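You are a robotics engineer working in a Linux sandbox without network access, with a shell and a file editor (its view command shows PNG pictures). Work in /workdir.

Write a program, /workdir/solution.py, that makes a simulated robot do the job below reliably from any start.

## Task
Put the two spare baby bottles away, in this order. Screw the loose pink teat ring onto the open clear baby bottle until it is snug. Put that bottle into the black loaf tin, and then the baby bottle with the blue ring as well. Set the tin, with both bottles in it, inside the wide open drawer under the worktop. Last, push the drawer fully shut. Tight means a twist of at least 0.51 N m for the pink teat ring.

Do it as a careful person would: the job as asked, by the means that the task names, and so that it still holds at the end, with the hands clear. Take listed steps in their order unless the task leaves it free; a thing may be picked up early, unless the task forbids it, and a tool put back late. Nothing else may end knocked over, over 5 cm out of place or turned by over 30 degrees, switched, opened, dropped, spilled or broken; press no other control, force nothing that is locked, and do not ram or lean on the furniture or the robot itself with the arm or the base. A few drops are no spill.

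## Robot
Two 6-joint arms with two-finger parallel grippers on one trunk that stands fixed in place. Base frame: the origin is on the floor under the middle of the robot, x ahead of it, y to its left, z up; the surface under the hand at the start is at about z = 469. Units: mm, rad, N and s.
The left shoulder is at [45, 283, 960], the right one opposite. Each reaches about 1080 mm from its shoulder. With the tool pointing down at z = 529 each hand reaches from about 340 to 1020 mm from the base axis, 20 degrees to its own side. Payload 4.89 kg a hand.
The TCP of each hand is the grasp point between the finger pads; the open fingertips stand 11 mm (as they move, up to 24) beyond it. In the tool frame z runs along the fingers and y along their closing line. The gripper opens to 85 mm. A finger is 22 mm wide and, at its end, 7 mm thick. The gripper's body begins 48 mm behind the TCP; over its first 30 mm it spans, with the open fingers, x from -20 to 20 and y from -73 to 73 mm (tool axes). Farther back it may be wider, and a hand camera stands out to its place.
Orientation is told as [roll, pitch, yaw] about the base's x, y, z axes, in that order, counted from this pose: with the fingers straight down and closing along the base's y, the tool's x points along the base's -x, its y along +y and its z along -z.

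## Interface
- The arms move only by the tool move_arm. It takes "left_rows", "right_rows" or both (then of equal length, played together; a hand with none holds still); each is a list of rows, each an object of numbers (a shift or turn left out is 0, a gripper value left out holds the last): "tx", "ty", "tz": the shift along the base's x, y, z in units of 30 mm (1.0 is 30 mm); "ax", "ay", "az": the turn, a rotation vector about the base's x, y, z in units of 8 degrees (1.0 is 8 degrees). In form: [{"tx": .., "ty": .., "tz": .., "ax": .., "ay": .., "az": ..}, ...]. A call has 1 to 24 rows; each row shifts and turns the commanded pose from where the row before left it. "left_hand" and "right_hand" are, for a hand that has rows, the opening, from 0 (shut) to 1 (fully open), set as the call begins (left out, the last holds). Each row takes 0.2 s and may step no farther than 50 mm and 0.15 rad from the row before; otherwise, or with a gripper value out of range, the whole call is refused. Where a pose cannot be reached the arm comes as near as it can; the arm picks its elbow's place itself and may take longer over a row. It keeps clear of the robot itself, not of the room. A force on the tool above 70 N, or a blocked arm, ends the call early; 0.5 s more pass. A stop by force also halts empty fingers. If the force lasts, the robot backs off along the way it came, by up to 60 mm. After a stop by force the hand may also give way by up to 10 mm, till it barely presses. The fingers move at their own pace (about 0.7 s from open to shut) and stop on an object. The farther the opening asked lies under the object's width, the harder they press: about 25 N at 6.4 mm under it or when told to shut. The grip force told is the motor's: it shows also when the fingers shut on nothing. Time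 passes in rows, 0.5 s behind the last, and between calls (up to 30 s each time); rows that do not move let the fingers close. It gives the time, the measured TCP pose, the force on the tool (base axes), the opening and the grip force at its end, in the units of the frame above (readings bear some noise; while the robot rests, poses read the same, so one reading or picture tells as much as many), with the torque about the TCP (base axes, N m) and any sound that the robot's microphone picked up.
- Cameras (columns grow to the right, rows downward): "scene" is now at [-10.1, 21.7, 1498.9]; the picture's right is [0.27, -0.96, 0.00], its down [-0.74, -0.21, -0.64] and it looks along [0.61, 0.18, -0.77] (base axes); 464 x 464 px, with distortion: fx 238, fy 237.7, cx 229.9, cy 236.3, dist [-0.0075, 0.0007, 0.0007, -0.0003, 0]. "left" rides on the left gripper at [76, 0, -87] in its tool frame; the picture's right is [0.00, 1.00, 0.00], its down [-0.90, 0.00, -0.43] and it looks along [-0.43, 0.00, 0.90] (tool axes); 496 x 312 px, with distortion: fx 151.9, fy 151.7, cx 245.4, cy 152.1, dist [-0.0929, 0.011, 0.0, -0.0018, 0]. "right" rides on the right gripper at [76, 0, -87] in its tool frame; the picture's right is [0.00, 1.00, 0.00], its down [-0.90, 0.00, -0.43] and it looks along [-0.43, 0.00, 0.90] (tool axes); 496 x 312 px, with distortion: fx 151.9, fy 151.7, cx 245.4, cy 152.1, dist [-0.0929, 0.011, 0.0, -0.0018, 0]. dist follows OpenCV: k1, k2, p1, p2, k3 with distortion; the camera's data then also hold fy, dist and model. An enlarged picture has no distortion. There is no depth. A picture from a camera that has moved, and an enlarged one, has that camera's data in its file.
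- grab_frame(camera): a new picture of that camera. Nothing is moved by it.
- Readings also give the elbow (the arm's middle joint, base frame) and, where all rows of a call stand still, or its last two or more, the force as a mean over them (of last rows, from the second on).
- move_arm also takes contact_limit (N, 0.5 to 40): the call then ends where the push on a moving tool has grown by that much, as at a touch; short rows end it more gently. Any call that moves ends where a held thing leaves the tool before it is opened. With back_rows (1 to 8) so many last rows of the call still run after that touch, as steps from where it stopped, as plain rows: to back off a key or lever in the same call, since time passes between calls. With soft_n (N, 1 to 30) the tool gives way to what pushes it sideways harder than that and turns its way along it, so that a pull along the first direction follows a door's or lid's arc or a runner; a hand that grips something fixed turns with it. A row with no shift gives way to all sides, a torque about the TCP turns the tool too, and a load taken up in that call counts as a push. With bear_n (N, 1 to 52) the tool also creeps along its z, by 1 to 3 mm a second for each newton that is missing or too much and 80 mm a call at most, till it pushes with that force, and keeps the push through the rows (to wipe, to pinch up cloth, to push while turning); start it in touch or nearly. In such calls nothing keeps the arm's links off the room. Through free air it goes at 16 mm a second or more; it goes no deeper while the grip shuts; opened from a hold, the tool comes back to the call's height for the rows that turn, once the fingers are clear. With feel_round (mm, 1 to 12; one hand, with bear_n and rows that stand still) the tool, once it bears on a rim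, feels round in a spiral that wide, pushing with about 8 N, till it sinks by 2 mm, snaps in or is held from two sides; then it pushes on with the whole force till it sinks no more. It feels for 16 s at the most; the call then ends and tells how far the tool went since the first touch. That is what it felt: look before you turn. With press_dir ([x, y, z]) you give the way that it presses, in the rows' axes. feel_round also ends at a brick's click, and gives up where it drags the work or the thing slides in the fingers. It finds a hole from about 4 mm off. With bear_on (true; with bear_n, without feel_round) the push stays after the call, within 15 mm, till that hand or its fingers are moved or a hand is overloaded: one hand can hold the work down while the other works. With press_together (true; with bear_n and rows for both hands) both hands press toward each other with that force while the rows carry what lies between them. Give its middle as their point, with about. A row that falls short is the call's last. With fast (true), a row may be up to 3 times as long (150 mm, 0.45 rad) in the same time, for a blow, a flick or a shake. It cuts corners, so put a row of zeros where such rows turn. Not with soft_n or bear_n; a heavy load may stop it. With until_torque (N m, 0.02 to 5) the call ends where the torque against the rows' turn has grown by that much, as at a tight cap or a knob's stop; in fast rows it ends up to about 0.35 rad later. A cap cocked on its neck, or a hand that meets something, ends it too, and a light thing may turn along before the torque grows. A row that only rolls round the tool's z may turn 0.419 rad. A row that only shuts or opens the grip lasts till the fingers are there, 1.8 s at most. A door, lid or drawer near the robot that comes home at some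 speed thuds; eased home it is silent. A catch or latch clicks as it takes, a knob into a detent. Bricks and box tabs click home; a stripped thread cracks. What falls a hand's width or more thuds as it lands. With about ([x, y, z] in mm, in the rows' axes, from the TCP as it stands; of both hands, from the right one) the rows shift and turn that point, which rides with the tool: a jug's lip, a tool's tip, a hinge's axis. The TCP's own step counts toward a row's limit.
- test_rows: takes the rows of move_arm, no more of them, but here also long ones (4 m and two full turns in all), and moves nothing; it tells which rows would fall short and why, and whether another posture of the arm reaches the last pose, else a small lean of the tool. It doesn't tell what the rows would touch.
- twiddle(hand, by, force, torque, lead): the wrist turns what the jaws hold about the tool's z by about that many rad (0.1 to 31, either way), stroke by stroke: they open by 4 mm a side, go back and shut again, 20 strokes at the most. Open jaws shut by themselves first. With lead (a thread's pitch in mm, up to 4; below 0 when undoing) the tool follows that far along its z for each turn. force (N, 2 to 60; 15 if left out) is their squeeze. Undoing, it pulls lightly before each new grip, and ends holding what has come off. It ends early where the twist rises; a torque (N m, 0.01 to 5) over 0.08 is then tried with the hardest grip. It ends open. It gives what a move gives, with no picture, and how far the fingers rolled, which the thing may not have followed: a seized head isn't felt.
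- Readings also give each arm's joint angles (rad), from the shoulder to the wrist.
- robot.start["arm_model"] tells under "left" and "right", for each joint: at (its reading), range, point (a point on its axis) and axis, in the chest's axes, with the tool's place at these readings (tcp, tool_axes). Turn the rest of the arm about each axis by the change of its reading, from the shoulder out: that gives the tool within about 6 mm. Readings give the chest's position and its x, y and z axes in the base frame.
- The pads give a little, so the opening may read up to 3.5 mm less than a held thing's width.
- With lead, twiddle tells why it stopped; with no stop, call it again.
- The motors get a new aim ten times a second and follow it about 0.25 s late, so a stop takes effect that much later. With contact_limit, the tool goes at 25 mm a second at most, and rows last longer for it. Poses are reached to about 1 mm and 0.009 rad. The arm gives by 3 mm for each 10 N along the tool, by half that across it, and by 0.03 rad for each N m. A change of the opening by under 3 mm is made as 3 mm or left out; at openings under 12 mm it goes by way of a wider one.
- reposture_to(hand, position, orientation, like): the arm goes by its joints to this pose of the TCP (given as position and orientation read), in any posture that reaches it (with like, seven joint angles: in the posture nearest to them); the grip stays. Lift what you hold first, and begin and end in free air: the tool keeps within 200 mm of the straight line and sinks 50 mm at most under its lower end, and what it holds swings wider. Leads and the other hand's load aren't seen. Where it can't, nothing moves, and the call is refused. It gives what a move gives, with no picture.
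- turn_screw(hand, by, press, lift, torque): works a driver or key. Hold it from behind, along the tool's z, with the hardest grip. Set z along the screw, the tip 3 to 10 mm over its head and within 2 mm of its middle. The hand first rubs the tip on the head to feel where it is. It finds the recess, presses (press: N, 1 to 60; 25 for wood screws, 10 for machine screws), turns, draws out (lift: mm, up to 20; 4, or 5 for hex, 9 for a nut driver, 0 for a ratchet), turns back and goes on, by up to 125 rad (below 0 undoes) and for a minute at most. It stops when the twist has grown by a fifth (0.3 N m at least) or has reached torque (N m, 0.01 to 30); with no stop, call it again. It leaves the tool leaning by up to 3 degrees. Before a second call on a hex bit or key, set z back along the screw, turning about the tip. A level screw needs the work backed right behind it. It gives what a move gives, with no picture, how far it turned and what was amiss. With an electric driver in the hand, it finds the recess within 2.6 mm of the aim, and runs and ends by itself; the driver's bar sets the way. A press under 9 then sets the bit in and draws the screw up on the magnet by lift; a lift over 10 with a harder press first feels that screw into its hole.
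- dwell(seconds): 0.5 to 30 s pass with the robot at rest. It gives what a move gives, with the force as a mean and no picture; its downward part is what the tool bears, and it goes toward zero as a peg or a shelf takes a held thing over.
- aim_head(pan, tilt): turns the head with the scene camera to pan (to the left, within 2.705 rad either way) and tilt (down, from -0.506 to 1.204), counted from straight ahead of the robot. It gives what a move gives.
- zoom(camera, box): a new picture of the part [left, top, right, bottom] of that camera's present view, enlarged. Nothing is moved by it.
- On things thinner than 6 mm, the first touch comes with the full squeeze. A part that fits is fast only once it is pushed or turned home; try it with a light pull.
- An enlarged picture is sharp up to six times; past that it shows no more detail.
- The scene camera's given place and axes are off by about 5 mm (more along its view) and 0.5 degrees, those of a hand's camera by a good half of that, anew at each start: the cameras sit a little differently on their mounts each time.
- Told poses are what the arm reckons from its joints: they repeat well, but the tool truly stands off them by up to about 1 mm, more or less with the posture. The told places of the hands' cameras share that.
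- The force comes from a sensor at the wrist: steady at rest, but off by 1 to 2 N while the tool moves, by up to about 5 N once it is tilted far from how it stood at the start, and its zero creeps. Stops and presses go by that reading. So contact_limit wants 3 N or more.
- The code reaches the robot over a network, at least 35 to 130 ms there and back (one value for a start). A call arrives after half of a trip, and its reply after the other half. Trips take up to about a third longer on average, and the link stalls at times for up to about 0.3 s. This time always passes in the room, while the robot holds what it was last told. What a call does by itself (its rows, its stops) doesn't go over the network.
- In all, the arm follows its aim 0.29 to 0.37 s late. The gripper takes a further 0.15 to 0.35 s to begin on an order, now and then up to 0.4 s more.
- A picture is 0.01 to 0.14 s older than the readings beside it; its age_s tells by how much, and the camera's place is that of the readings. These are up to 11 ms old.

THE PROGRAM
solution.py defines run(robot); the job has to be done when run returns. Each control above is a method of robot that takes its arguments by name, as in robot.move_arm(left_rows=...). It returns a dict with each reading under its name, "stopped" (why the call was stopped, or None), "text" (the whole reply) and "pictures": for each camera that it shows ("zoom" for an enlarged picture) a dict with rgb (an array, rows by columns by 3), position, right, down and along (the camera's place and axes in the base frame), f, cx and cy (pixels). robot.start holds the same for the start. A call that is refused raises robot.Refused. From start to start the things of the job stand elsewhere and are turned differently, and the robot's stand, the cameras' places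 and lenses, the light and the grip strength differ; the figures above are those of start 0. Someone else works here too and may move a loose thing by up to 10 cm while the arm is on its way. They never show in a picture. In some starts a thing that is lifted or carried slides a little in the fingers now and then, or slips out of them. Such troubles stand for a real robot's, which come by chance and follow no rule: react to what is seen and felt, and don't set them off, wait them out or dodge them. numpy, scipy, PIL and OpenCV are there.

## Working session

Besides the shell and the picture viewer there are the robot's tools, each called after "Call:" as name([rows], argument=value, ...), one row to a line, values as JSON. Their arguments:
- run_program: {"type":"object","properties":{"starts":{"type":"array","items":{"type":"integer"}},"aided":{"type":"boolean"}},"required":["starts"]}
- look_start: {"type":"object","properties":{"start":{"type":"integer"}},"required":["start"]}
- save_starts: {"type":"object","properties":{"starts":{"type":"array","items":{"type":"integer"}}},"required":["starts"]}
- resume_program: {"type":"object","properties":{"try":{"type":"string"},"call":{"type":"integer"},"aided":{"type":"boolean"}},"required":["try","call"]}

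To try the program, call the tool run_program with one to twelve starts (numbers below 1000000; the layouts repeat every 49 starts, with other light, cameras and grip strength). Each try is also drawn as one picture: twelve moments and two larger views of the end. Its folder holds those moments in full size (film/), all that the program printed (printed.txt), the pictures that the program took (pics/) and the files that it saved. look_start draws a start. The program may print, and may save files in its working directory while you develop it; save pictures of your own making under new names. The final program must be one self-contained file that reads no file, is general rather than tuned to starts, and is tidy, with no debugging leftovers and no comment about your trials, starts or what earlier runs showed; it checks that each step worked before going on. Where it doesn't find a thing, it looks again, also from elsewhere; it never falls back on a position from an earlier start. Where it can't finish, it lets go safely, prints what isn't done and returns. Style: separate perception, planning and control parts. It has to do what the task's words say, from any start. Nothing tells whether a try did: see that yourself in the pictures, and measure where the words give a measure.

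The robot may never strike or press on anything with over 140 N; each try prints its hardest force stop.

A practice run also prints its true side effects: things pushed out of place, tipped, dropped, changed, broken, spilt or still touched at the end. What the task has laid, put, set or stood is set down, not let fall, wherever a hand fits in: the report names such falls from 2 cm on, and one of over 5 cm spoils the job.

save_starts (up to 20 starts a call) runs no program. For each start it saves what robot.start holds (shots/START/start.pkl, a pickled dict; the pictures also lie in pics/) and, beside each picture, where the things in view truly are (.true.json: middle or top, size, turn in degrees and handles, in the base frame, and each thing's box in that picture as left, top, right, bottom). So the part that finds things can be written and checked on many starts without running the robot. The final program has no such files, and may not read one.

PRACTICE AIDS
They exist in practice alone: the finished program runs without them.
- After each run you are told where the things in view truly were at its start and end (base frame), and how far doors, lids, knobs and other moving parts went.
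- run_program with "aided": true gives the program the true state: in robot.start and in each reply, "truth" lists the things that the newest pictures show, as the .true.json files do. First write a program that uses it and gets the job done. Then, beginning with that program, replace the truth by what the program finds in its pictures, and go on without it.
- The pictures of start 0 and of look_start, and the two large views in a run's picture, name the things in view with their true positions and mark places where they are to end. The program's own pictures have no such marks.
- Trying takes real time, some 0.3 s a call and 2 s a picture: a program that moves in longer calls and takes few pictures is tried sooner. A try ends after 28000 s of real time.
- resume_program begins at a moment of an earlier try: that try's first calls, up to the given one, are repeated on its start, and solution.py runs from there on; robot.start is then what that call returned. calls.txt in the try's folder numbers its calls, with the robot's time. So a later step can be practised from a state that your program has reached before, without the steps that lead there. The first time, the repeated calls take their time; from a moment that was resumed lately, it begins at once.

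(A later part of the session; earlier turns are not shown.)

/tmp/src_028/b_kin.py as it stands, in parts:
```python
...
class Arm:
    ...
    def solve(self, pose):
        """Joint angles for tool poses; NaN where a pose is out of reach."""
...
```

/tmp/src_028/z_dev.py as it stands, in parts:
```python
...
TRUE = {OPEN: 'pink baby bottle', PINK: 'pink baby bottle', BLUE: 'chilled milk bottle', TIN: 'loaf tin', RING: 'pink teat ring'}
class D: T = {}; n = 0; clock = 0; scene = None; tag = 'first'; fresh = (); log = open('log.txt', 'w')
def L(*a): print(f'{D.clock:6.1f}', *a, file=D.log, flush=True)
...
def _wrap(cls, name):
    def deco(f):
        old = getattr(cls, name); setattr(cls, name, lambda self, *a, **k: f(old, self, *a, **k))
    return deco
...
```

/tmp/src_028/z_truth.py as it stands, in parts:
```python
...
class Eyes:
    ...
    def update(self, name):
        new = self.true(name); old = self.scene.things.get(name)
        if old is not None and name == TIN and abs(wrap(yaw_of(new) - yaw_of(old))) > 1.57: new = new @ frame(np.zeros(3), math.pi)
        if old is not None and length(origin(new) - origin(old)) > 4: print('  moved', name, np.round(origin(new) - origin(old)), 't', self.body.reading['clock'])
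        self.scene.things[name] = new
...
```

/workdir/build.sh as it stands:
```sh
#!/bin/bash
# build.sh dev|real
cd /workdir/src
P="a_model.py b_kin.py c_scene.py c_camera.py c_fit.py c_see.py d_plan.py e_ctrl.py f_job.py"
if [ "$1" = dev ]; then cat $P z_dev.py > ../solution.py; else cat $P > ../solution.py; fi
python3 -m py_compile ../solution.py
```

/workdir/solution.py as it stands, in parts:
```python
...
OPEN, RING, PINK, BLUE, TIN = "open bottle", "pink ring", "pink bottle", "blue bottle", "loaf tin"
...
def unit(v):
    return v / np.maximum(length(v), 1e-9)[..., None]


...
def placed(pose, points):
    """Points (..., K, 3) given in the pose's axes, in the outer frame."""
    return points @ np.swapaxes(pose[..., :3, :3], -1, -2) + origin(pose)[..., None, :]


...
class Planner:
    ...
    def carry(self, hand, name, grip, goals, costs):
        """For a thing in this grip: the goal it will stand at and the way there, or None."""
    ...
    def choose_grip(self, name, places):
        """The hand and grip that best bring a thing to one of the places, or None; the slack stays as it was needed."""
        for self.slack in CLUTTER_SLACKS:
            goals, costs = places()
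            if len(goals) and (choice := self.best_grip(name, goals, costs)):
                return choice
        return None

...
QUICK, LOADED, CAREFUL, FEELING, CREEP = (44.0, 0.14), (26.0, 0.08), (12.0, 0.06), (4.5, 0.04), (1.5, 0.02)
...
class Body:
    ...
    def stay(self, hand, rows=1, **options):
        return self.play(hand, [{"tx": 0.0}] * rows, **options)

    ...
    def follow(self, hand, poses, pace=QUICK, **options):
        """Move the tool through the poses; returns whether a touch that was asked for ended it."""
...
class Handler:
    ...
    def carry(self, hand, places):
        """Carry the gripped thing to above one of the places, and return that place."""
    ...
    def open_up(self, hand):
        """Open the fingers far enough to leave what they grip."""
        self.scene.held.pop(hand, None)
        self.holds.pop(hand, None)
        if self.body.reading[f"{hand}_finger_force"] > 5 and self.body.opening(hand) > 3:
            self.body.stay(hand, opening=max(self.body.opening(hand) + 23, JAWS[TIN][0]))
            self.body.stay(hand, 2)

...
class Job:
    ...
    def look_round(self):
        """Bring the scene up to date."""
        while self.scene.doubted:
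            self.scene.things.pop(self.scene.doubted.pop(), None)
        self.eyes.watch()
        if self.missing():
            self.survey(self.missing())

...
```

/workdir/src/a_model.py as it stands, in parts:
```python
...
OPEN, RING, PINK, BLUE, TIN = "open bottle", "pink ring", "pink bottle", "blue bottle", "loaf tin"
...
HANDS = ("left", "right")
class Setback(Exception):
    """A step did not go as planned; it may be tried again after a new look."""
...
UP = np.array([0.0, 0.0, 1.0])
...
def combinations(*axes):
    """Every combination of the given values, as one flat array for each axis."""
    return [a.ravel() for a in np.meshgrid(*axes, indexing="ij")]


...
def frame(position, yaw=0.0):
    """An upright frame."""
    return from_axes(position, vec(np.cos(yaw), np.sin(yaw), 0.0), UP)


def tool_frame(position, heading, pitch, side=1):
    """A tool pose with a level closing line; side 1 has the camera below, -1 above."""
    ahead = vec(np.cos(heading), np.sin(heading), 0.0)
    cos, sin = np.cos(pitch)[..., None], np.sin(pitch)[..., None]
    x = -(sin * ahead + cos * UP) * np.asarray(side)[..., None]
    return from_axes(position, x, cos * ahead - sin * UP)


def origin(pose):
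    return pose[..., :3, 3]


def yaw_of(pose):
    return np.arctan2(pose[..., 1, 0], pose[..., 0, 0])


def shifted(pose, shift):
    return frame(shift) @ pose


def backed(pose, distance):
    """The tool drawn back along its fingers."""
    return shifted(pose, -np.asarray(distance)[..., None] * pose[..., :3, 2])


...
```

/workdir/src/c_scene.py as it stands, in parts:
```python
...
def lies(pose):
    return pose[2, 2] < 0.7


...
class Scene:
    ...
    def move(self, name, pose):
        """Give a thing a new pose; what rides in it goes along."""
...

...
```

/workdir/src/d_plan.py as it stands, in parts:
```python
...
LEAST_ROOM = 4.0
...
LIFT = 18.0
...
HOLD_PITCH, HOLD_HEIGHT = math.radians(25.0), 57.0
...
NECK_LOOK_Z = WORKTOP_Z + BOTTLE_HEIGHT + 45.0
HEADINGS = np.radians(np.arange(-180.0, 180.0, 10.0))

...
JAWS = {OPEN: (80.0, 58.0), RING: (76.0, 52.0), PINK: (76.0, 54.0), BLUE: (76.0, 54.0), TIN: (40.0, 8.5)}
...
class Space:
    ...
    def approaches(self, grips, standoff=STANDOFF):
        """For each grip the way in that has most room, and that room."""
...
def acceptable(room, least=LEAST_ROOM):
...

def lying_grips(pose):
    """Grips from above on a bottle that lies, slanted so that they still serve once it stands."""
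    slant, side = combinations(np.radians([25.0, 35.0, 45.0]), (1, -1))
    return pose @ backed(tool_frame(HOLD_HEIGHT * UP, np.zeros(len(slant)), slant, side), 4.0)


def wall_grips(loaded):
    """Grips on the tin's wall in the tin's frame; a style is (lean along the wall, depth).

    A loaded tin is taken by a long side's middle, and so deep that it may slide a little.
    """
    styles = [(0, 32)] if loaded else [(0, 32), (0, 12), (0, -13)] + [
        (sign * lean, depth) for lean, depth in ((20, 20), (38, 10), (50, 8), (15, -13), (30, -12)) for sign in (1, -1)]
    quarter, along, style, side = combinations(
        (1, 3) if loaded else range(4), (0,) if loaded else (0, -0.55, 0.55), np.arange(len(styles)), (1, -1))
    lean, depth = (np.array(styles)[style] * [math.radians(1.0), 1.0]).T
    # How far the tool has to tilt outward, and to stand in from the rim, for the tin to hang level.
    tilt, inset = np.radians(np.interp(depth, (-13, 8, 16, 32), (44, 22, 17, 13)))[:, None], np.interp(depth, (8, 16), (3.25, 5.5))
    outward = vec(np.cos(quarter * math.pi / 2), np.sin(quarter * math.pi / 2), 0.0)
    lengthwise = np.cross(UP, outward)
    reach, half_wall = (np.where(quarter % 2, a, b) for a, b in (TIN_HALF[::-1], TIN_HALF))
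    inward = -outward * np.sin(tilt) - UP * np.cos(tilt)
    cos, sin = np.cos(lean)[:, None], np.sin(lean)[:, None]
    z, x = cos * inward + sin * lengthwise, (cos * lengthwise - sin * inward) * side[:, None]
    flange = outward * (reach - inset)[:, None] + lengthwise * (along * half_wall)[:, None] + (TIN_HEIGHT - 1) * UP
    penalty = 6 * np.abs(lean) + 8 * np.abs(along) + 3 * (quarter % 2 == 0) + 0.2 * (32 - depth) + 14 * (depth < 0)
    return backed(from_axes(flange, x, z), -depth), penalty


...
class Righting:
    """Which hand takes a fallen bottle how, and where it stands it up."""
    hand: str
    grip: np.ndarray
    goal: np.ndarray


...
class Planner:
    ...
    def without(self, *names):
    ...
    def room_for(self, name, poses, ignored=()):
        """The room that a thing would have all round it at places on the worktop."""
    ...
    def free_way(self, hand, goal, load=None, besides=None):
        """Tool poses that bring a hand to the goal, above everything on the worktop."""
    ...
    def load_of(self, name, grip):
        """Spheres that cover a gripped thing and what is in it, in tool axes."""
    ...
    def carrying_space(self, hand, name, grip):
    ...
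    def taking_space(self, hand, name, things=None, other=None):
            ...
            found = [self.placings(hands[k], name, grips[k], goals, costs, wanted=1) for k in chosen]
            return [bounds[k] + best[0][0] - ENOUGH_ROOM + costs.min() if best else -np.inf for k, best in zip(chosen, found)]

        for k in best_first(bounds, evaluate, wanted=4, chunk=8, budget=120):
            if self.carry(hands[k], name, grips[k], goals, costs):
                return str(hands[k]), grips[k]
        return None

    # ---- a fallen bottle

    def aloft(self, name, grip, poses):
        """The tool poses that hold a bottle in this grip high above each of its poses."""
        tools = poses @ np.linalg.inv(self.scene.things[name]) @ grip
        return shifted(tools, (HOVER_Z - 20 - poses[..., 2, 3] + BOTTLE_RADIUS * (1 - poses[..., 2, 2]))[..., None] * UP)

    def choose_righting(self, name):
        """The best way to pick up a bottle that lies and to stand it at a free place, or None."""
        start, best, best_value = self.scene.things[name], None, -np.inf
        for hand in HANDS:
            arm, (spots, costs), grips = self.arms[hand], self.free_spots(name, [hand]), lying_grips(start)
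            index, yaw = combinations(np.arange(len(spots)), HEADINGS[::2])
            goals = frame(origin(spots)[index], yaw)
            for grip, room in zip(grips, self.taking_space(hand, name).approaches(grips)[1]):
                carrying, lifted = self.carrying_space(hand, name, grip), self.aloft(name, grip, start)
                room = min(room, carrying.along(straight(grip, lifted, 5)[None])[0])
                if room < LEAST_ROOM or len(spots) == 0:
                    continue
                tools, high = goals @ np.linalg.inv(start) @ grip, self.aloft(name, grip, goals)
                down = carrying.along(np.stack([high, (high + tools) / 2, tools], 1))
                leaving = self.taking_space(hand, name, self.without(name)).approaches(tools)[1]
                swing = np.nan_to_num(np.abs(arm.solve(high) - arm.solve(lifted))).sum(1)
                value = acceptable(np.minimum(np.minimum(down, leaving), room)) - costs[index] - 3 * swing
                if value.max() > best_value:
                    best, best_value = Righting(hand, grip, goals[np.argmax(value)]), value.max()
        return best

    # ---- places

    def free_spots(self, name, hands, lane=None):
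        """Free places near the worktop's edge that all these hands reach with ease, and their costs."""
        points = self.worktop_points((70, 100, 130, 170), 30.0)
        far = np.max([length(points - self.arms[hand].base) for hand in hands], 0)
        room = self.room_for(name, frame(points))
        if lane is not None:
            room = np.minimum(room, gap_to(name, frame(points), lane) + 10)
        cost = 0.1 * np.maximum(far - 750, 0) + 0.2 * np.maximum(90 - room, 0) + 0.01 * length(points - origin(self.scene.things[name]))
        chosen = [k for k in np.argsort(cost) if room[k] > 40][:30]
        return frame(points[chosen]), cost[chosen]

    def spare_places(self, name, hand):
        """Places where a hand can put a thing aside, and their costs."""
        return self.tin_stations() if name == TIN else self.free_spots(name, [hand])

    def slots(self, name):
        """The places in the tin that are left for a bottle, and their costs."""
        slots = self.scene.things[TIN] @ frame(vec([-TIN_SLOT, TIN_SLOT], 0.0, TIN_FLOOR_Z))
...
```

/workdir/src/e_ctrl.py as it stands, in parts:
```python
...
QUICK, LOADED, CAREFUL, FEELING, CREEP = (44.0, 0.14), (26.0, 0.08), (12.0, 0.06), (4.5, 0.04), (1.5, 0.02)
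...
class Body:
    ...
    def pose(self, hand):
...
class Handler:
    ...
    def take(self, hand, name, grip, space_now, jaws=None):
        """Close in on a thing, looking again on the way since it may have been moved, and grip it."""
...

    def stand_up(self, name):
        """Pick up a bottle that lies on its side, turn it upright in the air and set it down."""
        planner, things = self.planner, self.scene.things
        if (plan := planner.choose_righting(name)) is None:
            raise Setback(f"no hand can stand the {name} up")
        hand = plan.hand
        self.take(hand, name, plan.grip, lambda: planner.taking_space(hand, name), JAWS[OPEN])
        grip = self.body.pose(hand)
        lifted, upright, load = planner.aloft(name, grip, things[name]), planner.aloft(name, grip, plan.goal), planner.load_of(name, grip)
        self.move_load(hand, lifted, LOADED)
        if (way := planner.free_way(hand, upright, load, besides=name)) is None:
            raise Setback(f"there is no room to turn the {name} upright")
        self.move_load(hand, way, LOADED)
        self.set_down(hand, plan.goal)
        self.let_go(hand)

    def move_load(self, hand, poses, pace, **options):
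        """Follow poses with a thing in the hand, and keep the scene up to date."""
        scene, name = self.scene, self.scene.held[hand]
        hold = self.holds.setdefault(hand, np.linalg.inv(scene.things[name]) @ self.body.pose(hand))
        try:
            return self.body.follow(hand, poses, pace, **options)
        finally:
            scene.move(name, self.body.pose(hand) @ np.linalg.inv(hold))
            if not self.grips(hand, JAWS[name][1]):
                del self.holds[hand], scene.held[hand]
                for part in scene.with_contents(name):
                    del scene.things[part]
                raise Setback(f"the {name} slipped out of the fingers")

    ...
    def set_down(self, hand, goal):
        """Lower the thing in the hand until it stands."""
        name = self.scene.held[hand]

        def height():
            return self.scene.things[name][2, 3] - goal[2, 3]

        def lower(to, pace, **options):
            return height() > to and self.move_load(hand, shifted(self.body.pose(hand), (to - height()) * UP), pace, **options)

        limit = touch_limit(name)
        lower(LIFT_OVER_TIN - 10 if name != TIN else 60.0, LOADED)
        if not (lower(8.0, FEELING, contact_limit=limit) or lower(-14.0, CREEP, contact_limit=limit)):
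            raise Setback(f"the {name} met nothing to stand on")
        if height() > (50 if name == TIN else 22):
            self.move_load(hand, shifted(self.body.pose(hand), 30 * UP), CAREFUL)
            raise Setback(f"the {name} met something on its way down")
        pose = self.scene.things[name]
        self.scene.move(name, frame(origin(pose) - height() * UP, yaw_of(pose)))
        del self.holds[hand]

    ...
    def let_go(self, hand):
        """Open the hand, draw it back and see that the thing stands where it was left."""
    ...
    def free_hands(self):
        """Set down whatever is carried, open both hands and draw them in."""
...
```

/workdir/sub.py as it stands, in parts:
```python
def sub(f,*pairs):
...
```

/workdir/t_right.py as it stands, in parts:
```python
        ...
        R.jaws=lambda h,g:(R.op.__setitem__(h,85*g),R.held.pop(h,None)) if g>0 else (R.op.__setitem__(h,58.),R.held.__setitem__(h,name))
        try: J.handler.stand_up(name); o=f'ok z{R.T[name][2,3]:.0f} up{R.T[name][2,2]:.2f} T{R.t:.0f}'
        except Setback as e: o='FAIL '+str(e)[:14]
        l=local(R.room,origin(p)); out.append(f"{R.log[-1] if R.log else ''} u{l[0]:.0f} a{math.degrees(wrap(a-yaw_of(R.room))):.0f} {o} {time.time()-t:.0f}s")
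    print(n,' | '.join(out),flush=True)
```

```bash
cd /workdir && python3 - <<'E'
from sub import sub
import re
s=open('src/d_plan.py').read()
a=s.index("    # ---- a fallen bottle"); b=s.index("    # ---- places")
s=s[:a]+'''    # ---- a fallen bottle

    def choose_righting(self, name):
        """The best way to stand a fallen bottle up, or else to lay it where that can be done; None if there is neither."""
        for upright in (True, False):
            options = [option for hand in HANDS for option in self.rightings(hand, name, upright)]
            if options:
                return max(options, key=lambda pair: pair[0])[1]
        return None

    def rightings(self, hand, name, upright):
        """For each grip of one hand on a fallen bottle, the value of the best place for it and that plan."""
        arm, start = self.arms[hand], self.scene.things[name]
        spots, costs = self.free_spots(name, [hand])
        index, yaw = combinations(np.arange(len(spots)), HEADINGS[::2])
        goals, costs = frame(origin(spots)[index], yaw), costs[index]
        if not upright and len(goals):
            goals = goals @ ON_ITS_SIDE
            costs = costs - acceptable(self.righting_room(name, goals), 3 * LEAST_ROOM)
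        goals, costs = goals[np.isfinite(costs)], costs[np.isfinite(costs)]
        grips = start @ lying_grips(RIGHTING_SLANTS if upright else TURNING_SLANTS)
        leaving = self.taking_space(hand, name, self.without(name))
        for grip, room in zip(grips, self.taking_space(hand, name).approaches(grips)[1]):
            carrying = self.carrying_space(hand, name, grip)
            room = min(room, carrying.approaches(grip[None])[1][0])
            if room >= LEAST_ROOM and len(goals):
                tools = goals @ np.linalg.inv(start) @ grip
                rooms = np.minimum(carrying.approaches(shifted(tools, LIFT * UP))[1], leaving.approaches(tools)[1])
                swing = np.nan_to_num(np.abs(arm.solve(tools) - arm.solve(grip))).sum(1)
                value = acceptable(np.minimum(rooms, room)) - costs - 3 * swing
                if np.isfinite(value.max()):
                    yield value.max(), Righting(hand, grip, goals[np.argmax(value)])

    def righting_room(self, name, poses):
        """How well a bottle that lay at each of the poses could be taken to stand it up."""
        grips = (poses[:, None] @ lying_grips(RIGHTING_SLANTS[1:3])).reshape(-1, 4, 4)
        rooms = [self.taking_space(hand, name, self.without(name)).approaches(grips)[1] for hand in HANDS]
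        return np.minimum(np.max(rooms, 0).reshape(len(poses), -1).max(1), self.room_for(name, poses))

'''+s[b:]
a=s.index("def lying_grips"); b=s.index("def wall_grips")
s=s[:a]+'''def lying_grips(slants):
    """Grips from above on a bottle that lies, in its own frame; a slant is the tool's pitch once the bottle stands."""
    slant, side = combinations(np.radians(slants), (1, -1))
    return backed(tool_frame(HOLD_HEIGHT * UP, np.zeros(len(slant)), slant, side), 4.0)


'''+s[b:]
s=s.replace('''HEADINGS = np''','''RIGHTING_SLANTS, TURNING_SLANTS = (15, 25, 35, 45), (-45, -30, -15, 0, 20)
HEADINGS = np''').replace("and where it stands it up.","and where it puts it.")
open('src/d_plan.py','w').write(s)
s=open('src/e_ctrl.py').read()
a=s.index("    def stand_up"); b=s.index("    def move_load")
s=s[:a]+'''    def stand_up(self, name):
        """Pick up a bottle that lies on its side, turn it in the air and set it down: upright, or where that is easier."""
        planner = self.planner
        if (plan := planner.choose_righting(name)) is None:
            raise Setback(f"no hand can stand the {name} up")
        hand = plan.hand
        self.take(hand, name, plan.grip, lambda: planner.taking_space(hand, name), JAWS[OPEN])
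        grip = self.body.pose(hand)
        above = shifted(plan.goal @ np.linalg.inv(self.scene.things[name]) @ grip, LIFT * UP)
        (up, down), load = planner.carrying_space(hand, name, grip).approaches(np.array([grip, above]))[0], planner.load_of(name, grip)
        self.move_load(hand, up[::-1], LOADED)
        if (way := planner.free_way(hand, down[0], load, besides=name)) is None:
            raise Setback(f"there is no room to turn the {name}")
        self.move_load(hand, np.concatenate([way, down]), LOADED)
        self.set_down(hand, plan.goal)
        self.let_go(hand)

'''+s[b:]
s=s.replace("self.scene.move(name, frame(origin(pose) - height() * UP, yaw_of(pose)))","self.scene.move(name, goal if lies(goal) else frame(origin(pose) - height() * UP, yaw_of(pose)))")
open('src/e_ctrl.py','w').write(s)
sub('t_right.py',("try: J.handler.stand_up(name); o=","R.floor=lambda m:939 if lies(R.T[m]) else 910\n        try:\n            for _ in range(3):\n                if lies(R.T[name]): J.handler.free_hands(); J.handler.stand_up(name)\n            o="),("R.log[-1] if R.log else ''","','.join(x[3:] for x in R.log)"))
E
export OMP_NUM_THREADS=1 OPENBLAS_NUM_THREADS=1; (timeout 150 python3 t_right.py 0 3 5 9 17 22 > /tmp/a.txt 2>&1 & timeout 150 python3 t_right.py 26 30 36 40 45 48 > /tmp/b.txt 2>&1; wait); cat /tmp/a.txt /tmp/b.txt
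```

```text
0 rp45r16 u446 a-131 ok z909 up1.00 T41 2s | rp60r32,rp55r29 u383 a-18 ok z909 up1.00 T76 7s | rp45r6,rp55r35 u244 a-12 ok z909 up1.00 T85 8s | lp75r34,lp75r35 u244 a11 ok z909 up1.00 T80 7s
3 lp90r21,lp65r35 u237 a33 ok z909 up1.00 T78 12s | rp60r32,rp65r34 u346 a-35 ok z909 up1.00 T76 8s | lp75r35 u242 a58 ok z909 up1.00 T43 1s | rp65r29 u240 a-88 ok z909 up1.00 T47 3s
5  u589 a-32 FAIL no hand can st 6s | rp75r16 u370 a24 FAIL there is no ro 9s |  u240 a-93 FAIL no hand can st 6s | rp60r18,rp75r29 u244 a-20 ok z909 up1.00 T81 23s
9 lp75r35 u198 a45 ok z909 up1.00 T43 2s | rp55r29 u270 a102 ok z909 up1.00 T41 5s | rp45r30 u238 a126 ok z909 up1.00 T41 8s | rp55r29 u238 a-121 ok z909 up1.00 T42 4s
17  u627 a-22 FAIL no hand can st 5s | rp55r29 u238 a82 ok z909 up1.00 T41 11s | rp55r31 u243 a-41 ok z909 up1.00 T45 8s | rp65r28 u241 a70 ok z909 up1.00 T43 5s
26  u437 a-25 FAIL no hand can st 4s | rp55r29 u273 a124 ok z909 up1.00 T42 8s | rp75r28 u242 a-58 ok z909 up1.00 T52 2s | rp55r29 u238 a121 ok z909 up1.00 T42 8s
30 rp45r30 u325 a137 ok z909 up1.00 T43 8s |  u553 a72 FAIL no hand can st 3s | rp75r18 u240 a-87 ok z909 up1.00 T49 2s | rp55r29 u238 a122 ok z909 up1.00 T44 9s
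36 lp45r30 u398 a-178 ok z909 up1.00 T45 7s | lp55r25 u387 a179 ok z909 up1.00 T45 8s | lp75r18,lp55r34 u244 a6 ok z909 up1.00 T82 16s | lp60r12,lp65r35 u242 a-63 ok z909 up1.00 T79 10s
40 rp75r31 u370 a117 ok z909 up1.00 T47 5s | rp45r16,rp55r29 u584 a-66 ok z909 up1.00 T81 24s | rp55r35 u237 a132 ok z909 up1.00 T41 14s | rp55r29 u240 a-94 ok z909 up1.00 T42 11s
```

```bash
cd /workdir && cat > src/z_tip.py <<'E'


_ll = locate_lying
def locate_lying(name, pictures, places):
    t = time.time(); m = D.match = _ll(name, pictures, places); T = D.T.get(TRUE[name], {})
    L('lying', name, len(pictures), f'{time.time() - t:.0f}s q{m.quality:.2f} s{m.seen:.1f} P{m.proof:.2f}', placed(m.pose, 56 * UP[None])[0].round(), round(math.degrees(math.atan2(m.pose[1, 2], m.pose[0, 2]))), 'true', T.get('centre'), T.get('tilt'))
    return m
@_wrap(Handler, 'stand_up')
def _(old, self, name):
    L('stand_up', name); old(self, name); T = D.T.get(TRUE[name], {}); L('stood', name, lies(self.scene.things[name]), T.get('centre'), T.get('tilt'))
@_wrap(Job, 'run')
def _(old, self):
    h, P, b = self.handler, self.planner, self.body
    for name in (OPEN, BLUE):
        for _ in range(3):
            try:
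                h.free_hands(); self.look_round()
                hand, grip = P.choose_grip(name, lambda: P.free_spots(name, HANDS)); P.slack = 0.0
                h.take(hand, name, grip, lambda: P.taking_space(hand, name))
                if name == OPEN:
                    h.carry(hand, lambda: P.free_spots(name, HANDS))
                p = b.pose(hand); q = shifted(p, 8 * UP); ahead = unit(origin(p) * [1, 1, 0] - b.arms[hand].base * [1, 1, 0])
                axis = p[:3, 1] * np.sign(p[:3, 1] @ np.cross(UP, ahead))
                q[:3, :3] = Rotation.from_rotvec(axis * 0.55).as_matrix() @ q[:3, :3]
                b.follow(hand, q, CAREFUL); h.open_up(hand); b.stay(hand, 6); L('toppled', name)
                h.free_hands()
                break
            except Exception as e: L('hack trouble', repr(e))
    self.scene.doubted.update((OPEN, BLUE)); self.setbacks = 1
    self.screw_ring = lambda: setattr(self, 'setbacks', 99)
    return old(self)
E
./build.sh dev && cat src/z_tip.py >> solution.py && python3 -m py_compile solution.py
```

```text
(no output)
```

Call:
run_program(starts=[783513,235485,163297,215413], aided=true)

```text
start 783513: the program ran to its end; ended at 386 s after 151 calls; force stops 0; side effects: none; picture: runs/030_start783513/film.png
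truly, at the start (base frame, mm): pink baby bottle middle [774.0, 170.0, 966.0], turned -162.0 degrees; loaf tin top [980.0, -90.0, 914.0], turned 13.0 degrees; chilled milk bottle middle [883.0, -300.0, 966.0], turned -66.0 degrees; loaf tin middle [980.0, -90.0, 945.0], turned 13.0 degrees; wide middle drawer inside top [540.0, 230.0, 469.0], turned -90.0 degrees; wide middle drawer middle [473.0, 230.0, 519.0], slid to 420.0 (shut 0.0, open 420.0); pink teat ring middle [770.0, 290.0, 935.0], turned -90.0 degrees
truly, at the end (base frame, mm): pink baby bottle middle [757.0, -158.0, 966.0], turned 118.0 degrees; loaf tin top [980.0, -90.0, 914.0], turned 13.0 degrees; chilled milk bottle middle [842.0, -300.0, 966.0], turned -66.0 degrees; loaf tin middle [980.0, -90.0, 945.0], turned 13.0 degrees; wide middle drawer inside top [540.0, 230.0, 469.0], turned -90.0 degrees; wide middle drawer middle [473.0, 230.0, 519.0], slid to 420.0 (shut 0.0, open 420.0)
truly, parts that move: wide middle drawer slides from 0 (shut) to 420 (open) mm: 420 at the start, 420 to 420 on the way, 420 at the end; steriliser lid turns from 0 (shut) to 88 (open) degrees: -0 at the start, -0 to -0 on the way, -0 at the end; steriliser start button slides from 0 (shut) to 3 (open) mm: -0 at the start, -0 to -0 on the way, -0 at the end; wide top drawer slides from 0 (shut) to 420 (open) mm: 0 at the start, 0 to 0 on the way, 0 at the end
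Not done: screw the pink ring on; put the pink bottle into the tin; put the blue bottle into the tin; set the tin in the drawer; push the drawer shut
clock 386 cpu 173 pics 55

start 235485: the program ran to its end; ended at 533 s after 213 calls; force stops 0; side effects: feed bottle was dropped, not set down; chilled milk bottle was let fall 16 cm into its place; picture: runs/030_start235485/film.png
truly, at the start (base frame, mm): pink baby bottle middle [712.0, -365.0, 966.0], turned 63.0 degrees; loaf tin top [817.0, -561.0, 914.0], turned 179.0 degrees; chilled milk bottle middle [637.0, -737.0, 966.0], turned 48.0 degrees; loaf tin middle [817.0, -561.0, 945.0], turned 179.0 degrees; wide middle drawer inside top [544.0, -7.0, 469.0], turned -135.0 degrees; wide middle drawer middle [497.0, 40.0, 519.0], slid to 420.0 (shut 0.0, open 420.0); blue teat ring middle [637.0, -737.0, 1037.0], turned 48.0 degrees
truly, at the end (base frame, mm): pink baby bottle middle [462.0, -436.0, 966.0], turned -38.0 degrees; loaf tin top [817.0, -561.0, 914.0], turned 179.0 degrees; chilled milk bottle middle [292.0, -647.0, 966.0], turned -55.0 degrees; loaf tin middle [817.0, -561.0, 945.0], turned 179.0 degrees; wide middle drawer inside top [544.0, -7.0, 469.0], turned -135.0 degrees; wide middle drawer middle [497.0, 40.0, 519.0], slid to 420.0 (shut 0.0, open 420.0); blue teat ring middle [292.0, -647.0, 1037.0], turned -55.0 degrees; cereal bowl middle [769.0, -627.0, 1436.0], turned -158.0 degrees; cereal bowl middle [769.0, -627.0, 1461.0], turned -114.0 degrees
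truly, parts that move: wide middle drawer slides from 0 (shut) to 420 (open) mm: 420 at the start, 420 to 420 on the way, 420 at the end; wide top drawer slides from 0 (shut) to 420 (open) mm: 0 at the start, 0 to 0 on the way, 0 at the end; steriliser start button slides from 0 (shut) to 3 (open) mm: -0 at the start, -0 to -0 on the way, -0 at the end; steriliser lid turns from 0 (shut) to 88 (open) degrees: -0 at the start, -0 to -0 on the way, -0 at the end; baby top drawer slides from 0 (shut) to 420 (open) mm: 0 at the start, 0 to 0 on the way, 0 at the end
Setback: the blue bottle slipped out of the fingers
Not done: screw the pink ring on; put the pink bottle into the tin; put the blue bottle into the tin; set the tin in the drawer; push the drawer shut
clock 533 cpu 206 pics 75

start 163297: the program ran to its end; ended at 427 s after 172 calls; force stops 0; side effects: none; picture: runs/030_start163297/film.png
truly, at the start (base frame, mm): pink baby bottle middle [717.0, 82.0, 966.0], turned -43.0 degrees; chilled milk bottle middle [744.0, -317.0, 966.0], turned 47.0 degrees; loaf tin middle [1061.0, -186.0, 945.0], turned -70.0 degrees; wide middle drawer inside top [540.0, 130.0, 469.0], turned -90.0 degrees; wide middle drawer middle [473.0, 130.0, 519.0], slid to 420.0 (shut 0.0, open 420.0)
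truly, at the end (base frame, mm): pink baby bottle middle [784.0, 339.0, 966.0], turned -86.0 degrees; chilled milk bottle middle [783.0, -291.0, 966.0], turned 18.0 degrees; loaf tin middle [1061.0, -186.0, 945.0], turned -70.0 degrees; wide middle drawer inside top [540.0, 130.0, 469.0], turned -90.0 degrees; wide middle drawer middle [473.0, 130.0, 519.0], slid to 420.0 (shut 0.0, open 420.0); blue teat ring middle [783.0, -291.0, 1037.0], turned 18.0 degrees
truly, parts that move: wide middle drawer slides from 0 (shut) to 420 (open) mm: 420 at the start, 420 to 420 on the way, 420 at the end; wide top drawer slides from 0 (shut) to 420 (open) mm: 0 at the start, 0 to 0 on the way, 0 at the end; steriliser lid turns from 0 (shut) to 88 (open) degrees: -0 at the start, -0 to -0 on the way, -0 at the end; steriliser start button slides from 0 (shut) to 3 (open) mm: -0 at the start, -0 to -0 on the way, -0 at the end
Not done: screw the pink ring on; put the pink bottle into the tin; put the blue bottle into the tin; set the tin in the drawer; push the drawer shut
clock 427 cpu 178 pics 62

start 215413: the program ran to its end; ended at 664 s after 176 calls; force stops 0; side effects: none; picture: runs/030_start215413/film.png
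truly, at the start (base frame, mm): pink baby bottle middle [735.0, 20.0, 966.0], turned 126.0 degrees; chilled milk bottle middle [811.0, -310.0, 966.0], turned 132.0 degrees; loaf tin middle [990.0, -191.0, 945.0], turned 84.0 degrees; wide middle drawer inside top [540.0, 180.0, 469.0], turned -90.0 degrees; wide middle drawer middle [473.0, 180.0, 519.0], slid to 420.0 (shut 0.0, open 420.0); blue teat ring middle [811.0, -310.0, 1037.0], turned 131.0 degrees; pink teat ring middle [770.0, 240.0, 935.0], turned -90.0 degrees
truly, at the end (base frame, mm): pink baby bottle middle [813.0, -49.0, 939.0], turned -103.0 degrees; loaf tin top [990.0, -191.0, 914.0], turned 84.0 degrees; chilled milk bottle middle [837.0, -306.0, 956.0], turned 111.0 degrees; loaf tin middle [990.0, -191.0, 945.0], turned 84.0 degrees; wide middle drawer inside top [540.0, 180.0, 469.0], turned -90.0 degrees; wide middle drawer middle [473.0, 180.0, 519.0], slid to 420.0 (shut 0.0, open 420.0)
truly, parts that move: wide middle drawer slides from 0 (shut) to 420 (open) mm: 420 at the start, 420 to 420 on the way, 420 at the end; wide top drawer slides from 0 (shut) to 420 (open) mm: 0 at the start, 0 to 0 on the way, 0 at the end; steriliser lid turns from 0 (shut) to 88 (open) degrees: -0 at the start, -0 to -0 on the way, -0 at the end; steriliser start button slides from 0 (shut) to 3 (open) mm: -0 at the start, -0 to -0 on the way, -0 at the end
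Setback: no hand can stand the open bottle up
Setback: no hand can stand the open bottle up
Setback: no hand can stand the open bottle up
Setback: no hand can stand the open bottle up
Setback: no hand can stand the open bottle up
Setback: no hand can stand the open bottle up
Setback: no hand can stand the open bottle up
Setback: no hand can stand the open bottle up
Setback: no hand can stand the open bottle up
Setback: no hand can stand the open bottle up
Setback: no hand can stand the open bottle up
Setback: no hand can stand the open bottle up
Setback: no hand can stand the open bottle up
Not done: screw the pink ring on; put the pink bottle into the tin; put the blue bottle into the tin; set the tin in the drawer; push the drawer shut
clock 634 cpu 522 pics 73
```

```bash
cd /workdir; for s in 783513 235485 163297 215413; do echo "== $s"; sed -n '/toppled blue/,$p' runs/030_start$s/log.txt | grep -v "^ *[0-9.]* took\|inspect p.*TILT" | cut -c1-190 | head -38; done
```

```text
== 783513
 191.9 toppled blue bottle
 216.4 search 3 pics 3s: blue bottle q0.56 s2.9 P1.18 err 2.1 dz 0; open bottle q0.35 s0.7 P0.14 err 814.5 dz 10 TILT 91 BIG
 234.3 search 5 pics 7s: blue bottle q0.54 s4.9 P1.87 err 2.8 dz 0; open bottle q0.27 s1.7 P0.16 err 823.5 dz 10 TILT 91 BIG
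 254.6 search 7 pics 11s: blue bottle q0.54 s5.9 P2.27 err 2.9 dz 0; open bottle q0.12 s6.2 P0.12 err 29.1 dz 10 TILT 91 BIG
 254.6 lying blue bottle 7 33s q0.18 s6.8 P0.71 [823.  49. 939.] -12 true [842.0, -300.0, 966.0] 0
 254.6 lying open bottle 7 24s q0.30 s6.7 P1.47 [824.  49. 939.] -13 true [825.0, 50.0, 939.0] 91
 254.6 stand_up open bottle
 254.6 take left open bottle p90 slack 0.0
 288.9 lying open bottle 1 0s q0.37 s1.0 P0.29 [827.  48. 939.] -12 true [825.0, 50.0, 939.0] 91
 294.1 lying open bottle 1 0s q0.36 s1.0 P0.28 [826.  49. 939.] -12 true [825.0, 50.0, 939.0] 91
 318.9 move_arm left [785.6, 139.3, 943.2] [-0.9, 0.4, 0.7] 59.7 31.8 ["stopped in row 9 (left hand): the force on the tool changed by as much as was asked; the commanded pose now lies on th
 324.0 lying open bottle 1 0s q0.32 s1.0 P0.24 [785. 141. 939.] -80 true [785.0, 142.0, 939.0] 91
 326.5 stood open bottle True [785.0, 142.0, 939.0] 91
 330.7 stand_up open bottle
 330.7 take right open bottle p55 slack 0.0
 341.5 lying open bottle 1 0s q0.37 s1.0 P0.29 [786. 142. 939.] -80 true [785.0, 142.0, 939.0] 91
 346.4 lying open bottle 1 0s q0.37 s1.0 P0.29 [785. 140. 939.] -80 true [785.0, 142.0, 939.0] 91
 373.9 move_arm right [755.4, -155.9, 971.7] [-1.1, -0.4, 2.9] 59.7 32.6 ["stopped in row 8 (right hand): the force on the tool changed by as much as was asked; the commanded pose now lies o
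 379.0 inspect p54 right open bottle q0.23 s1.00 shift 1.3 err 0.3 dz -0
 381.8 stood open bottle False [757.0, -158.0, 966.0] 0
== 235485
 151.9 toppled blue bottle
 176.6 search 3 pics 3s: blue bottle q0.28 s1.0 P0.13 err 848.1 dz 14 TILT 91 BIG; open bottle q0.22 s2.9 P0.21 err 499.6 dz 14 TILT 91 BIG
 199.7 search 5 pics 5s: blue bottle q0.20 s4.0 P0.19 err 675.7 dz 14 TILT 91 BIG; open bottle q0.23 s4.5 P0.35 err 498.5 dz 14 TILT 91 BIG
 219.3 search 7 pics 7s: blue bottle q0.19 s1.8 P0.08 err 1062.3 dz 14 TILT 91 BIG; open bottle q0.21 s6.5 P0.34 err 499.7 dz 14 TILT 91 BIG
 219.3 lying blue bottle 7 28s q0.41 s3.9 P1.28 [ 648. -763.  939.] -26 true [654.0, -771.0, 939.0] 91
 219.3 lying open bottle 7 25s q0.39 s6.0 P1.87 [ 676. -285.  939.] -47 true [680.0, -284.0, 939.0] 91
 219.3 stand_up open bottle
 219.3 take right open bottle p75 slack 0.0
 254.4 lying open bottle 1 0s q0.48 s1.0 P0.40 [ 680. -288.  939.] -48 true [680.0, -284.0, 939.0] 91
 259.9 lying open bottle 1 0s q0.38 s1.0 P0.30 [ 681. -287.  939.] -47 true [680.0, -284.0, 939.0] 91
 293.3 move_arm right [463.3, -435.2, 970.7] [0.9, -2.6, -0.2] 59.5 36.5 ["stopped in row 8 (right hand): the force on the tool changed by as much as was asked; the commanded pose now lies o
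 298.8 inspect p41 right open bottle q0.34 s1.00 shift 1.2 err 3.4 dz 0
 301.7 stood open bottle False [462.0, -436.0, 966.0] 0
 306.0 stand_up blue bottle
 306.0 take right blue bottle p60 slack 0.0
 322.9 lying blue bottle 1 0s q0.47 s1.0 P0.39 [ 650. -768.  939.] -32 true [654.0, -771.0, 939.0] 91
 328.9 lying blue bottle 1 0s q0.44 s1.0 P0.36 [ 652. -770.  939.] -32 true [654.0, -771.0, 939.0] 91
 353.3 move_arm right [359.9, -633.2, 943.1] [0.8, 0.4, 0.2] 59.5 37.8 ["stopped in row 9 (right hand): the force on the tool changed by as much as was asked; the commanded pose now lies on 
 358.4 lying blue bottle 1 0s q0.38 s1.0 P0.30 [ 360. -634.  939.] -81 true [361.0, -636.0, 939.0] 91
 360.9 stood blue bottle True [361.0, -636.0, 939.0] 91
 364.2 stand_up blue bottle
 364.2 take right blue bottle p65 slack 0.0
 371.4 lying blue bottle 1 0s q0.43 s1.0 P0.35 [ 362. -635.  939.] -81 true [361.0, -636.0, 939.0] 91
 377.5 lying blue bottle 1 0s q0.44 s1.0 P0.36 [ 361. -636.  939.] -81 true [361.0, -636.0, 939.0] 91
 393.2 SETBACK the blue bottle slipped out of the fingers
 394.5 move_arm right [310.6, -628.7, 1112.0] [-0.1, 1.2, -0.8] 83.5 0.1 ['heard: thud']
 416.8 search 3 pics 1s: blue bottle q0.30 s1.0 P0.15 err 744.4 dz 2 TILT 91 BIG
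 437.6 search 5 pics 1s: blue bottle q0.20 s4.0 P0.18 err 842.0 dz 2 TILT 91 BIG
 453.6 search 7 pics 1s: blue bottle q0.18 s1.9 P0.06 err 1174.2 dz 2 TILT 91 BIG
 453.6 lying blue bottle 7 28s q0.34 s4.2 P1.10 [ 324. -683.  939.] -84 true [327.0, -683.0, 939.0] 91
 453.6 stand_up blue bottle
 453.6 take right blue bottle p65 slack 0.0
 486.7 lying blue bottle 1 0s q0.41 s1.0 P0.33 [ 328. -683.  939.] -84 true [327.0, -683.0, 939.0] 91
 492.2 lying blue bottle 1 0s q0.43 s1.0 P0.35 [ 328. -683.  939.] -83 true [327.0, -683.0, 939.0] 91
 519.5 move_arm right [292.6, -646.1, 969.1] [0.9, -2.3, 0.1] 59.5 37.4 ["stopped in row 10 (right hand): the force on the tool changed by as much as was asked; the commanded pose now lies o
 524.9 inspect p74 right blue bottle q0.56 s1.00 shift 3.0 err 0.5 dz 0
 528.1 stood blue bottle False [292.0, -647.0, 966.0] 0
== 163297
 180.1 toppled blue bottle
 204.0 search 3 pics 3s: blue bottle q0.19 s1.3 P0.05 err 72.5 dz 10 TILT 91 BIG; open bottle q0.29 s0.4 P0.06 err 701.4 dz 14 TILT 91 BIG
 222.4 search 5 pics 7s: blue bottle q0.18 s4.0 P0.12 err 677.8 dz 10 TILT 91 BIG; open bottle q0.15 s4.0 P0.15 err 26.0 dz 14 TILT 91 BIG
 241.8 search 7 pics 9s: blue bottle q0.04 s0.0 P0.01 err 1220.9 dz 10 TILT 91 BIG; open bottle q0.16 s6.0 P0.30 err 28.2 dz 14 TILT 91 BIG
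 241.8 lying blue bottle 7 35s q0.37 s6.3 P1.85 [ 776. -294.  939.] -4 true [778.0, -294.0, 939.0] 91
 241.8 lying open bottle 7 25s q0.40 s6.0 P1.95 [804.  65. 939.] 31 true [803.0, 64.0, 939.0] 91
 241.8 stand_up blue bottle
 241.8 take right blue bottle p75 slack 0.0
 275.1 lying blue bottle 1 0s q0.42 s1.0 P0.34 [ 778. -294.  939.] -5 true [778.0, -294.0, 939.0] 91
 279.6 lying blue bottle 1 0s q0.41 s1.0 P0.33 [ 778. -296.  939.] -3 true [778.0, -294.0, 939.0] 91
 306.1 move_arm right [780.1, -291.3, 968.8] [-1.1, 0.4, 3.1] 59.7 41.7 ["stopped in row 10 (right hand): the force on the tool changed by as much as was asked; the commanded pose now lies o
 311.2 inspect p43 right blue bottle q0.00 s0.00 shift 482.4 err 481.9 dz 0 BIG
 314.3 stood blue bottle False [783.0, -291.0, 966.0] 0
 317.2 stand_up open bottle
 317.2 take left open bottle p90 slack 0.0
 330.2 lying open bottle 1 0s q0.45 s1.0 P0.37 [804.  65. 939.] 31 true [803.0, 64.0, 939.0] 91
 335.4 lying open bottle 1 0s q0.37 s1.0 P0.29 [804.  66. 939.] 31 true [803.0, 64.0, 939.0] 91
 359.5 move_arm left [783.9, 39.8, 943.1] [0.3, 0.4, 1.2] 59.7 41.2 ["stopped in row 9 (left hand): the force on the tool changed by as much as was asked; the commanded pose now lies on the 
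 364.6 lying open bottle 1 0s q0.35 s1.0 P0.27 [784.  37. 939.] 80 true [784.0, 37.0, 939.0] 91
 367.3 stood open bottle True [784.0, 37.0, 939.0] 91
 371.6 stand_up open bottle
 371.6 take left open bottle p65 slack 0.0
 381.2 lying open bottle 1 0s q0.38 s1.0 P0.30 [784.  39. 939.] 80 true [784.0, 37.0, 939.0] 91
 385.7 lying open bottle 1 0s q0.31 s1.0 P0.23 [784.  39. 939.] 80 true [784.0, 37.0, 939.0] 91
 413.4 move_arm left [780.8, 336.8, 970.2] [0.5, 0.0, 3.0] 59.7 41.6 ["stopped in row 9 (left hand): the force on the tool changed by as much as was asked; the commanded pose now lies on the
 418.5 inspect p61 left open bottle q0.38 s1.00 shift 2.3 err 2.8 dz 0
 421.7 stood open bottle False [784.0, 339.0, 966.0] 0
== 215413
 160.2 toppled blue bottle
 185.6 search 3 pics 3s: blue bottle q0.22 s2.4 P0.17 err 743.9 dz 13 TILT 70 BIG; open bottle q0.15 s3.0 P0.15 err 15.5 dz 10 TILT 91 BIG
 204.2 search 5 pics 5s: blue bottle q0.16 s2.0 P0.03 err 1109.5 dz 13 TILT 70 BIG; open bottle q0.17 s4.2 P0.31 err 27.5 dz 10 TILT 91 BIG
 224.7 search 7 pics 7s: open bottle q0.19 s5.2 P0.51 err 28.0 dz 10 TILT 91 BIG
 224.7 lying blue bottle 7 31s q0.24 s3.7 P0.59 [811. -50. 939.] -16 true [837.0, -306.0, 956.0] 70
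 224.7 lying open bottle 7 25s q0.41 s3.3 P1.09 [812. -52. 939.] -17 true [813.0, -49.0, 939.0] 91
 224.7 stand_up open bottle
 224.7 SETBACK no hand can stand the open bottle up
 224.7 stand_up open bottle
 224.7 SETBACK no hand can stand the open bottle up
 276.1 search 3 pics 7s: loaf tin q0.58 s3.0 P1.14 err 2.8 dz 0 yaw -0.3; blue bottle q0.28 s0.5 P0.06 err 971.4 dz 13 TILT 70 BIG; pink ring q0.50 s3.0 P1.04 err 1.6 dz 0 (stale); open bott
 298.5 search 5 pics 10s: loaf tin q0.58 s5.0 P1.90 err 3.2 dz 0 yaw -0.1; blue bottle q0.20 s4.0 P0.19 err 716.8 dz 13 TILT 70 BIG; pink ring q0.50 s4.0 P1.40 err 1.3 dz 0 (stale); open bot
 324.2 search 7 pics 12s: loaf tin q0.58 s6.8 P2.58 err 2.8 dz 0 yaw 0.0; blue bottle q0.24 s1.0 P0.09 err 1054.9 dz 13 TILT 70 BIG; pink ring q0.50 s6.0 P2.07 err 1.4 dz 0; open bottle q0.1
 324.2 lying blue bottle 7 25s q0.24 s4.2 P0.70 [811. -51. 939.] -16 true [837.0, -306.0, 956.0] 70
 324.2 lying open bottle 7 24s q0.40 s3.7 P1.20 [811. -53. 939.] -16 true [813.0, -49.0, 939.0] 91
 324.2 stand_up open bottle
 324.2 SETBACK no hand can stand the open bottle up
 324.2 stand_up open bottle
 324.2 SETBACK no hand can stand the open bottle up
 324.2 stand_up open bottle
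 324.2 SETBACK no hand can stand the open bottle up
 379.2 search 3 pics 6s: loaf tin q0.58 s3.0 P1.13 err 3.1 dz 0 yaw -0.5; blue bottle q0.28 s0.5 P0.06 err 971.3 dz 13 TILT 70 BIG; pink ring q0.49 s3.0 P1.01 err 1.4 dz 0 (stale); open bott
 401.3 search 5 pics 10s: loaf tin q0.58 s5.0 P1.89 err 3.5 dz 0 yaw 0.0; blue bottle q0.19 s4.0 P0.15 err 716.8 dz 13 TILT 70 BIG; pink ring q0.49 s4.0 P1.37 err 1.1 dz 0 (stale); open bott
 426.9 search 7 pics 14s: loaf tin q0.58 s6.8 P2.57 err 3.0 dz 0 yaw -0.2; blue bottle q0.22 s1.0 P0.07 err 1054.4 dz 13 TILT 70 BIG; pink ring q0.49 s6.0 P2.04 err 1.3 dz 0; open bottle q0.
 426.9 lying blue bottle 7 28s q0.24 s4.1 P0.66 [811. -51. 939.] -15 true [837.0, -306.0, 956.0] 70
 426.9 lying open bottle 7 23s q0.41 s3.5 P1.15 [811. -53. 939.] -17 true [813.0, -49.0, 939.0] 91
 426.9 stand_up open bottle
 426.9 SETBACK no hand can stand the open bottle up
 426.9 stand_up open bottle
 426.9 SETBACK no hand can stand the open bottle up
 426.9 stand_up open bottle
 426.9 SETBACK no hand can stand the open bottle up
 482.0 search 3 pics 6s: loaf tin q0.58 s3.0 P1.14 err 2.6 dz 0 yaw -0.2; blue bottle q0.17 s3.0 P0.05 err 716.5 dz 13 TILT 70 BIG; pink ring q0.49 s3.0 P1.01 err 1.4 dz 0 (stale); open bott
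 504.1 search 5 pics 11s: loaf tin q0.58 s5.0 P1.90 err 2.9 dz 0 yaw -0.2; blue bottle q0.20 s4.0 P0.20 err 716.8 dz 13 TILT 70 BIG; pink ring q0.49 s4.0 P1.37 err 1.2 dz 0 (stale); open bot
 530.3 search 7 pics 14s: loaf tin q0.57 s6.5 P2.40 err 2.5 dz 0 yaw -0.3; blue bottle q0.21 s1.0 P0.06 err 1043.4 dz 13 TILT 70 BIG; pink ring q0.49 s5.8 P1.99 err 1.4 dz 0; open bottle q0.
 530.3 lying blue bottle 7 29s q0.25 s3.8 P0.64 [811. -51. 939.] -16 true [837.0, -306.0, 956.0] 70
 530.3 lying open bottle 7 24s q0.41 s3.3 P1.11 [811. -52. 939.] -16 true [813.0, -49.0, 939.0] 91
 530.3 stand_up open bottle
```

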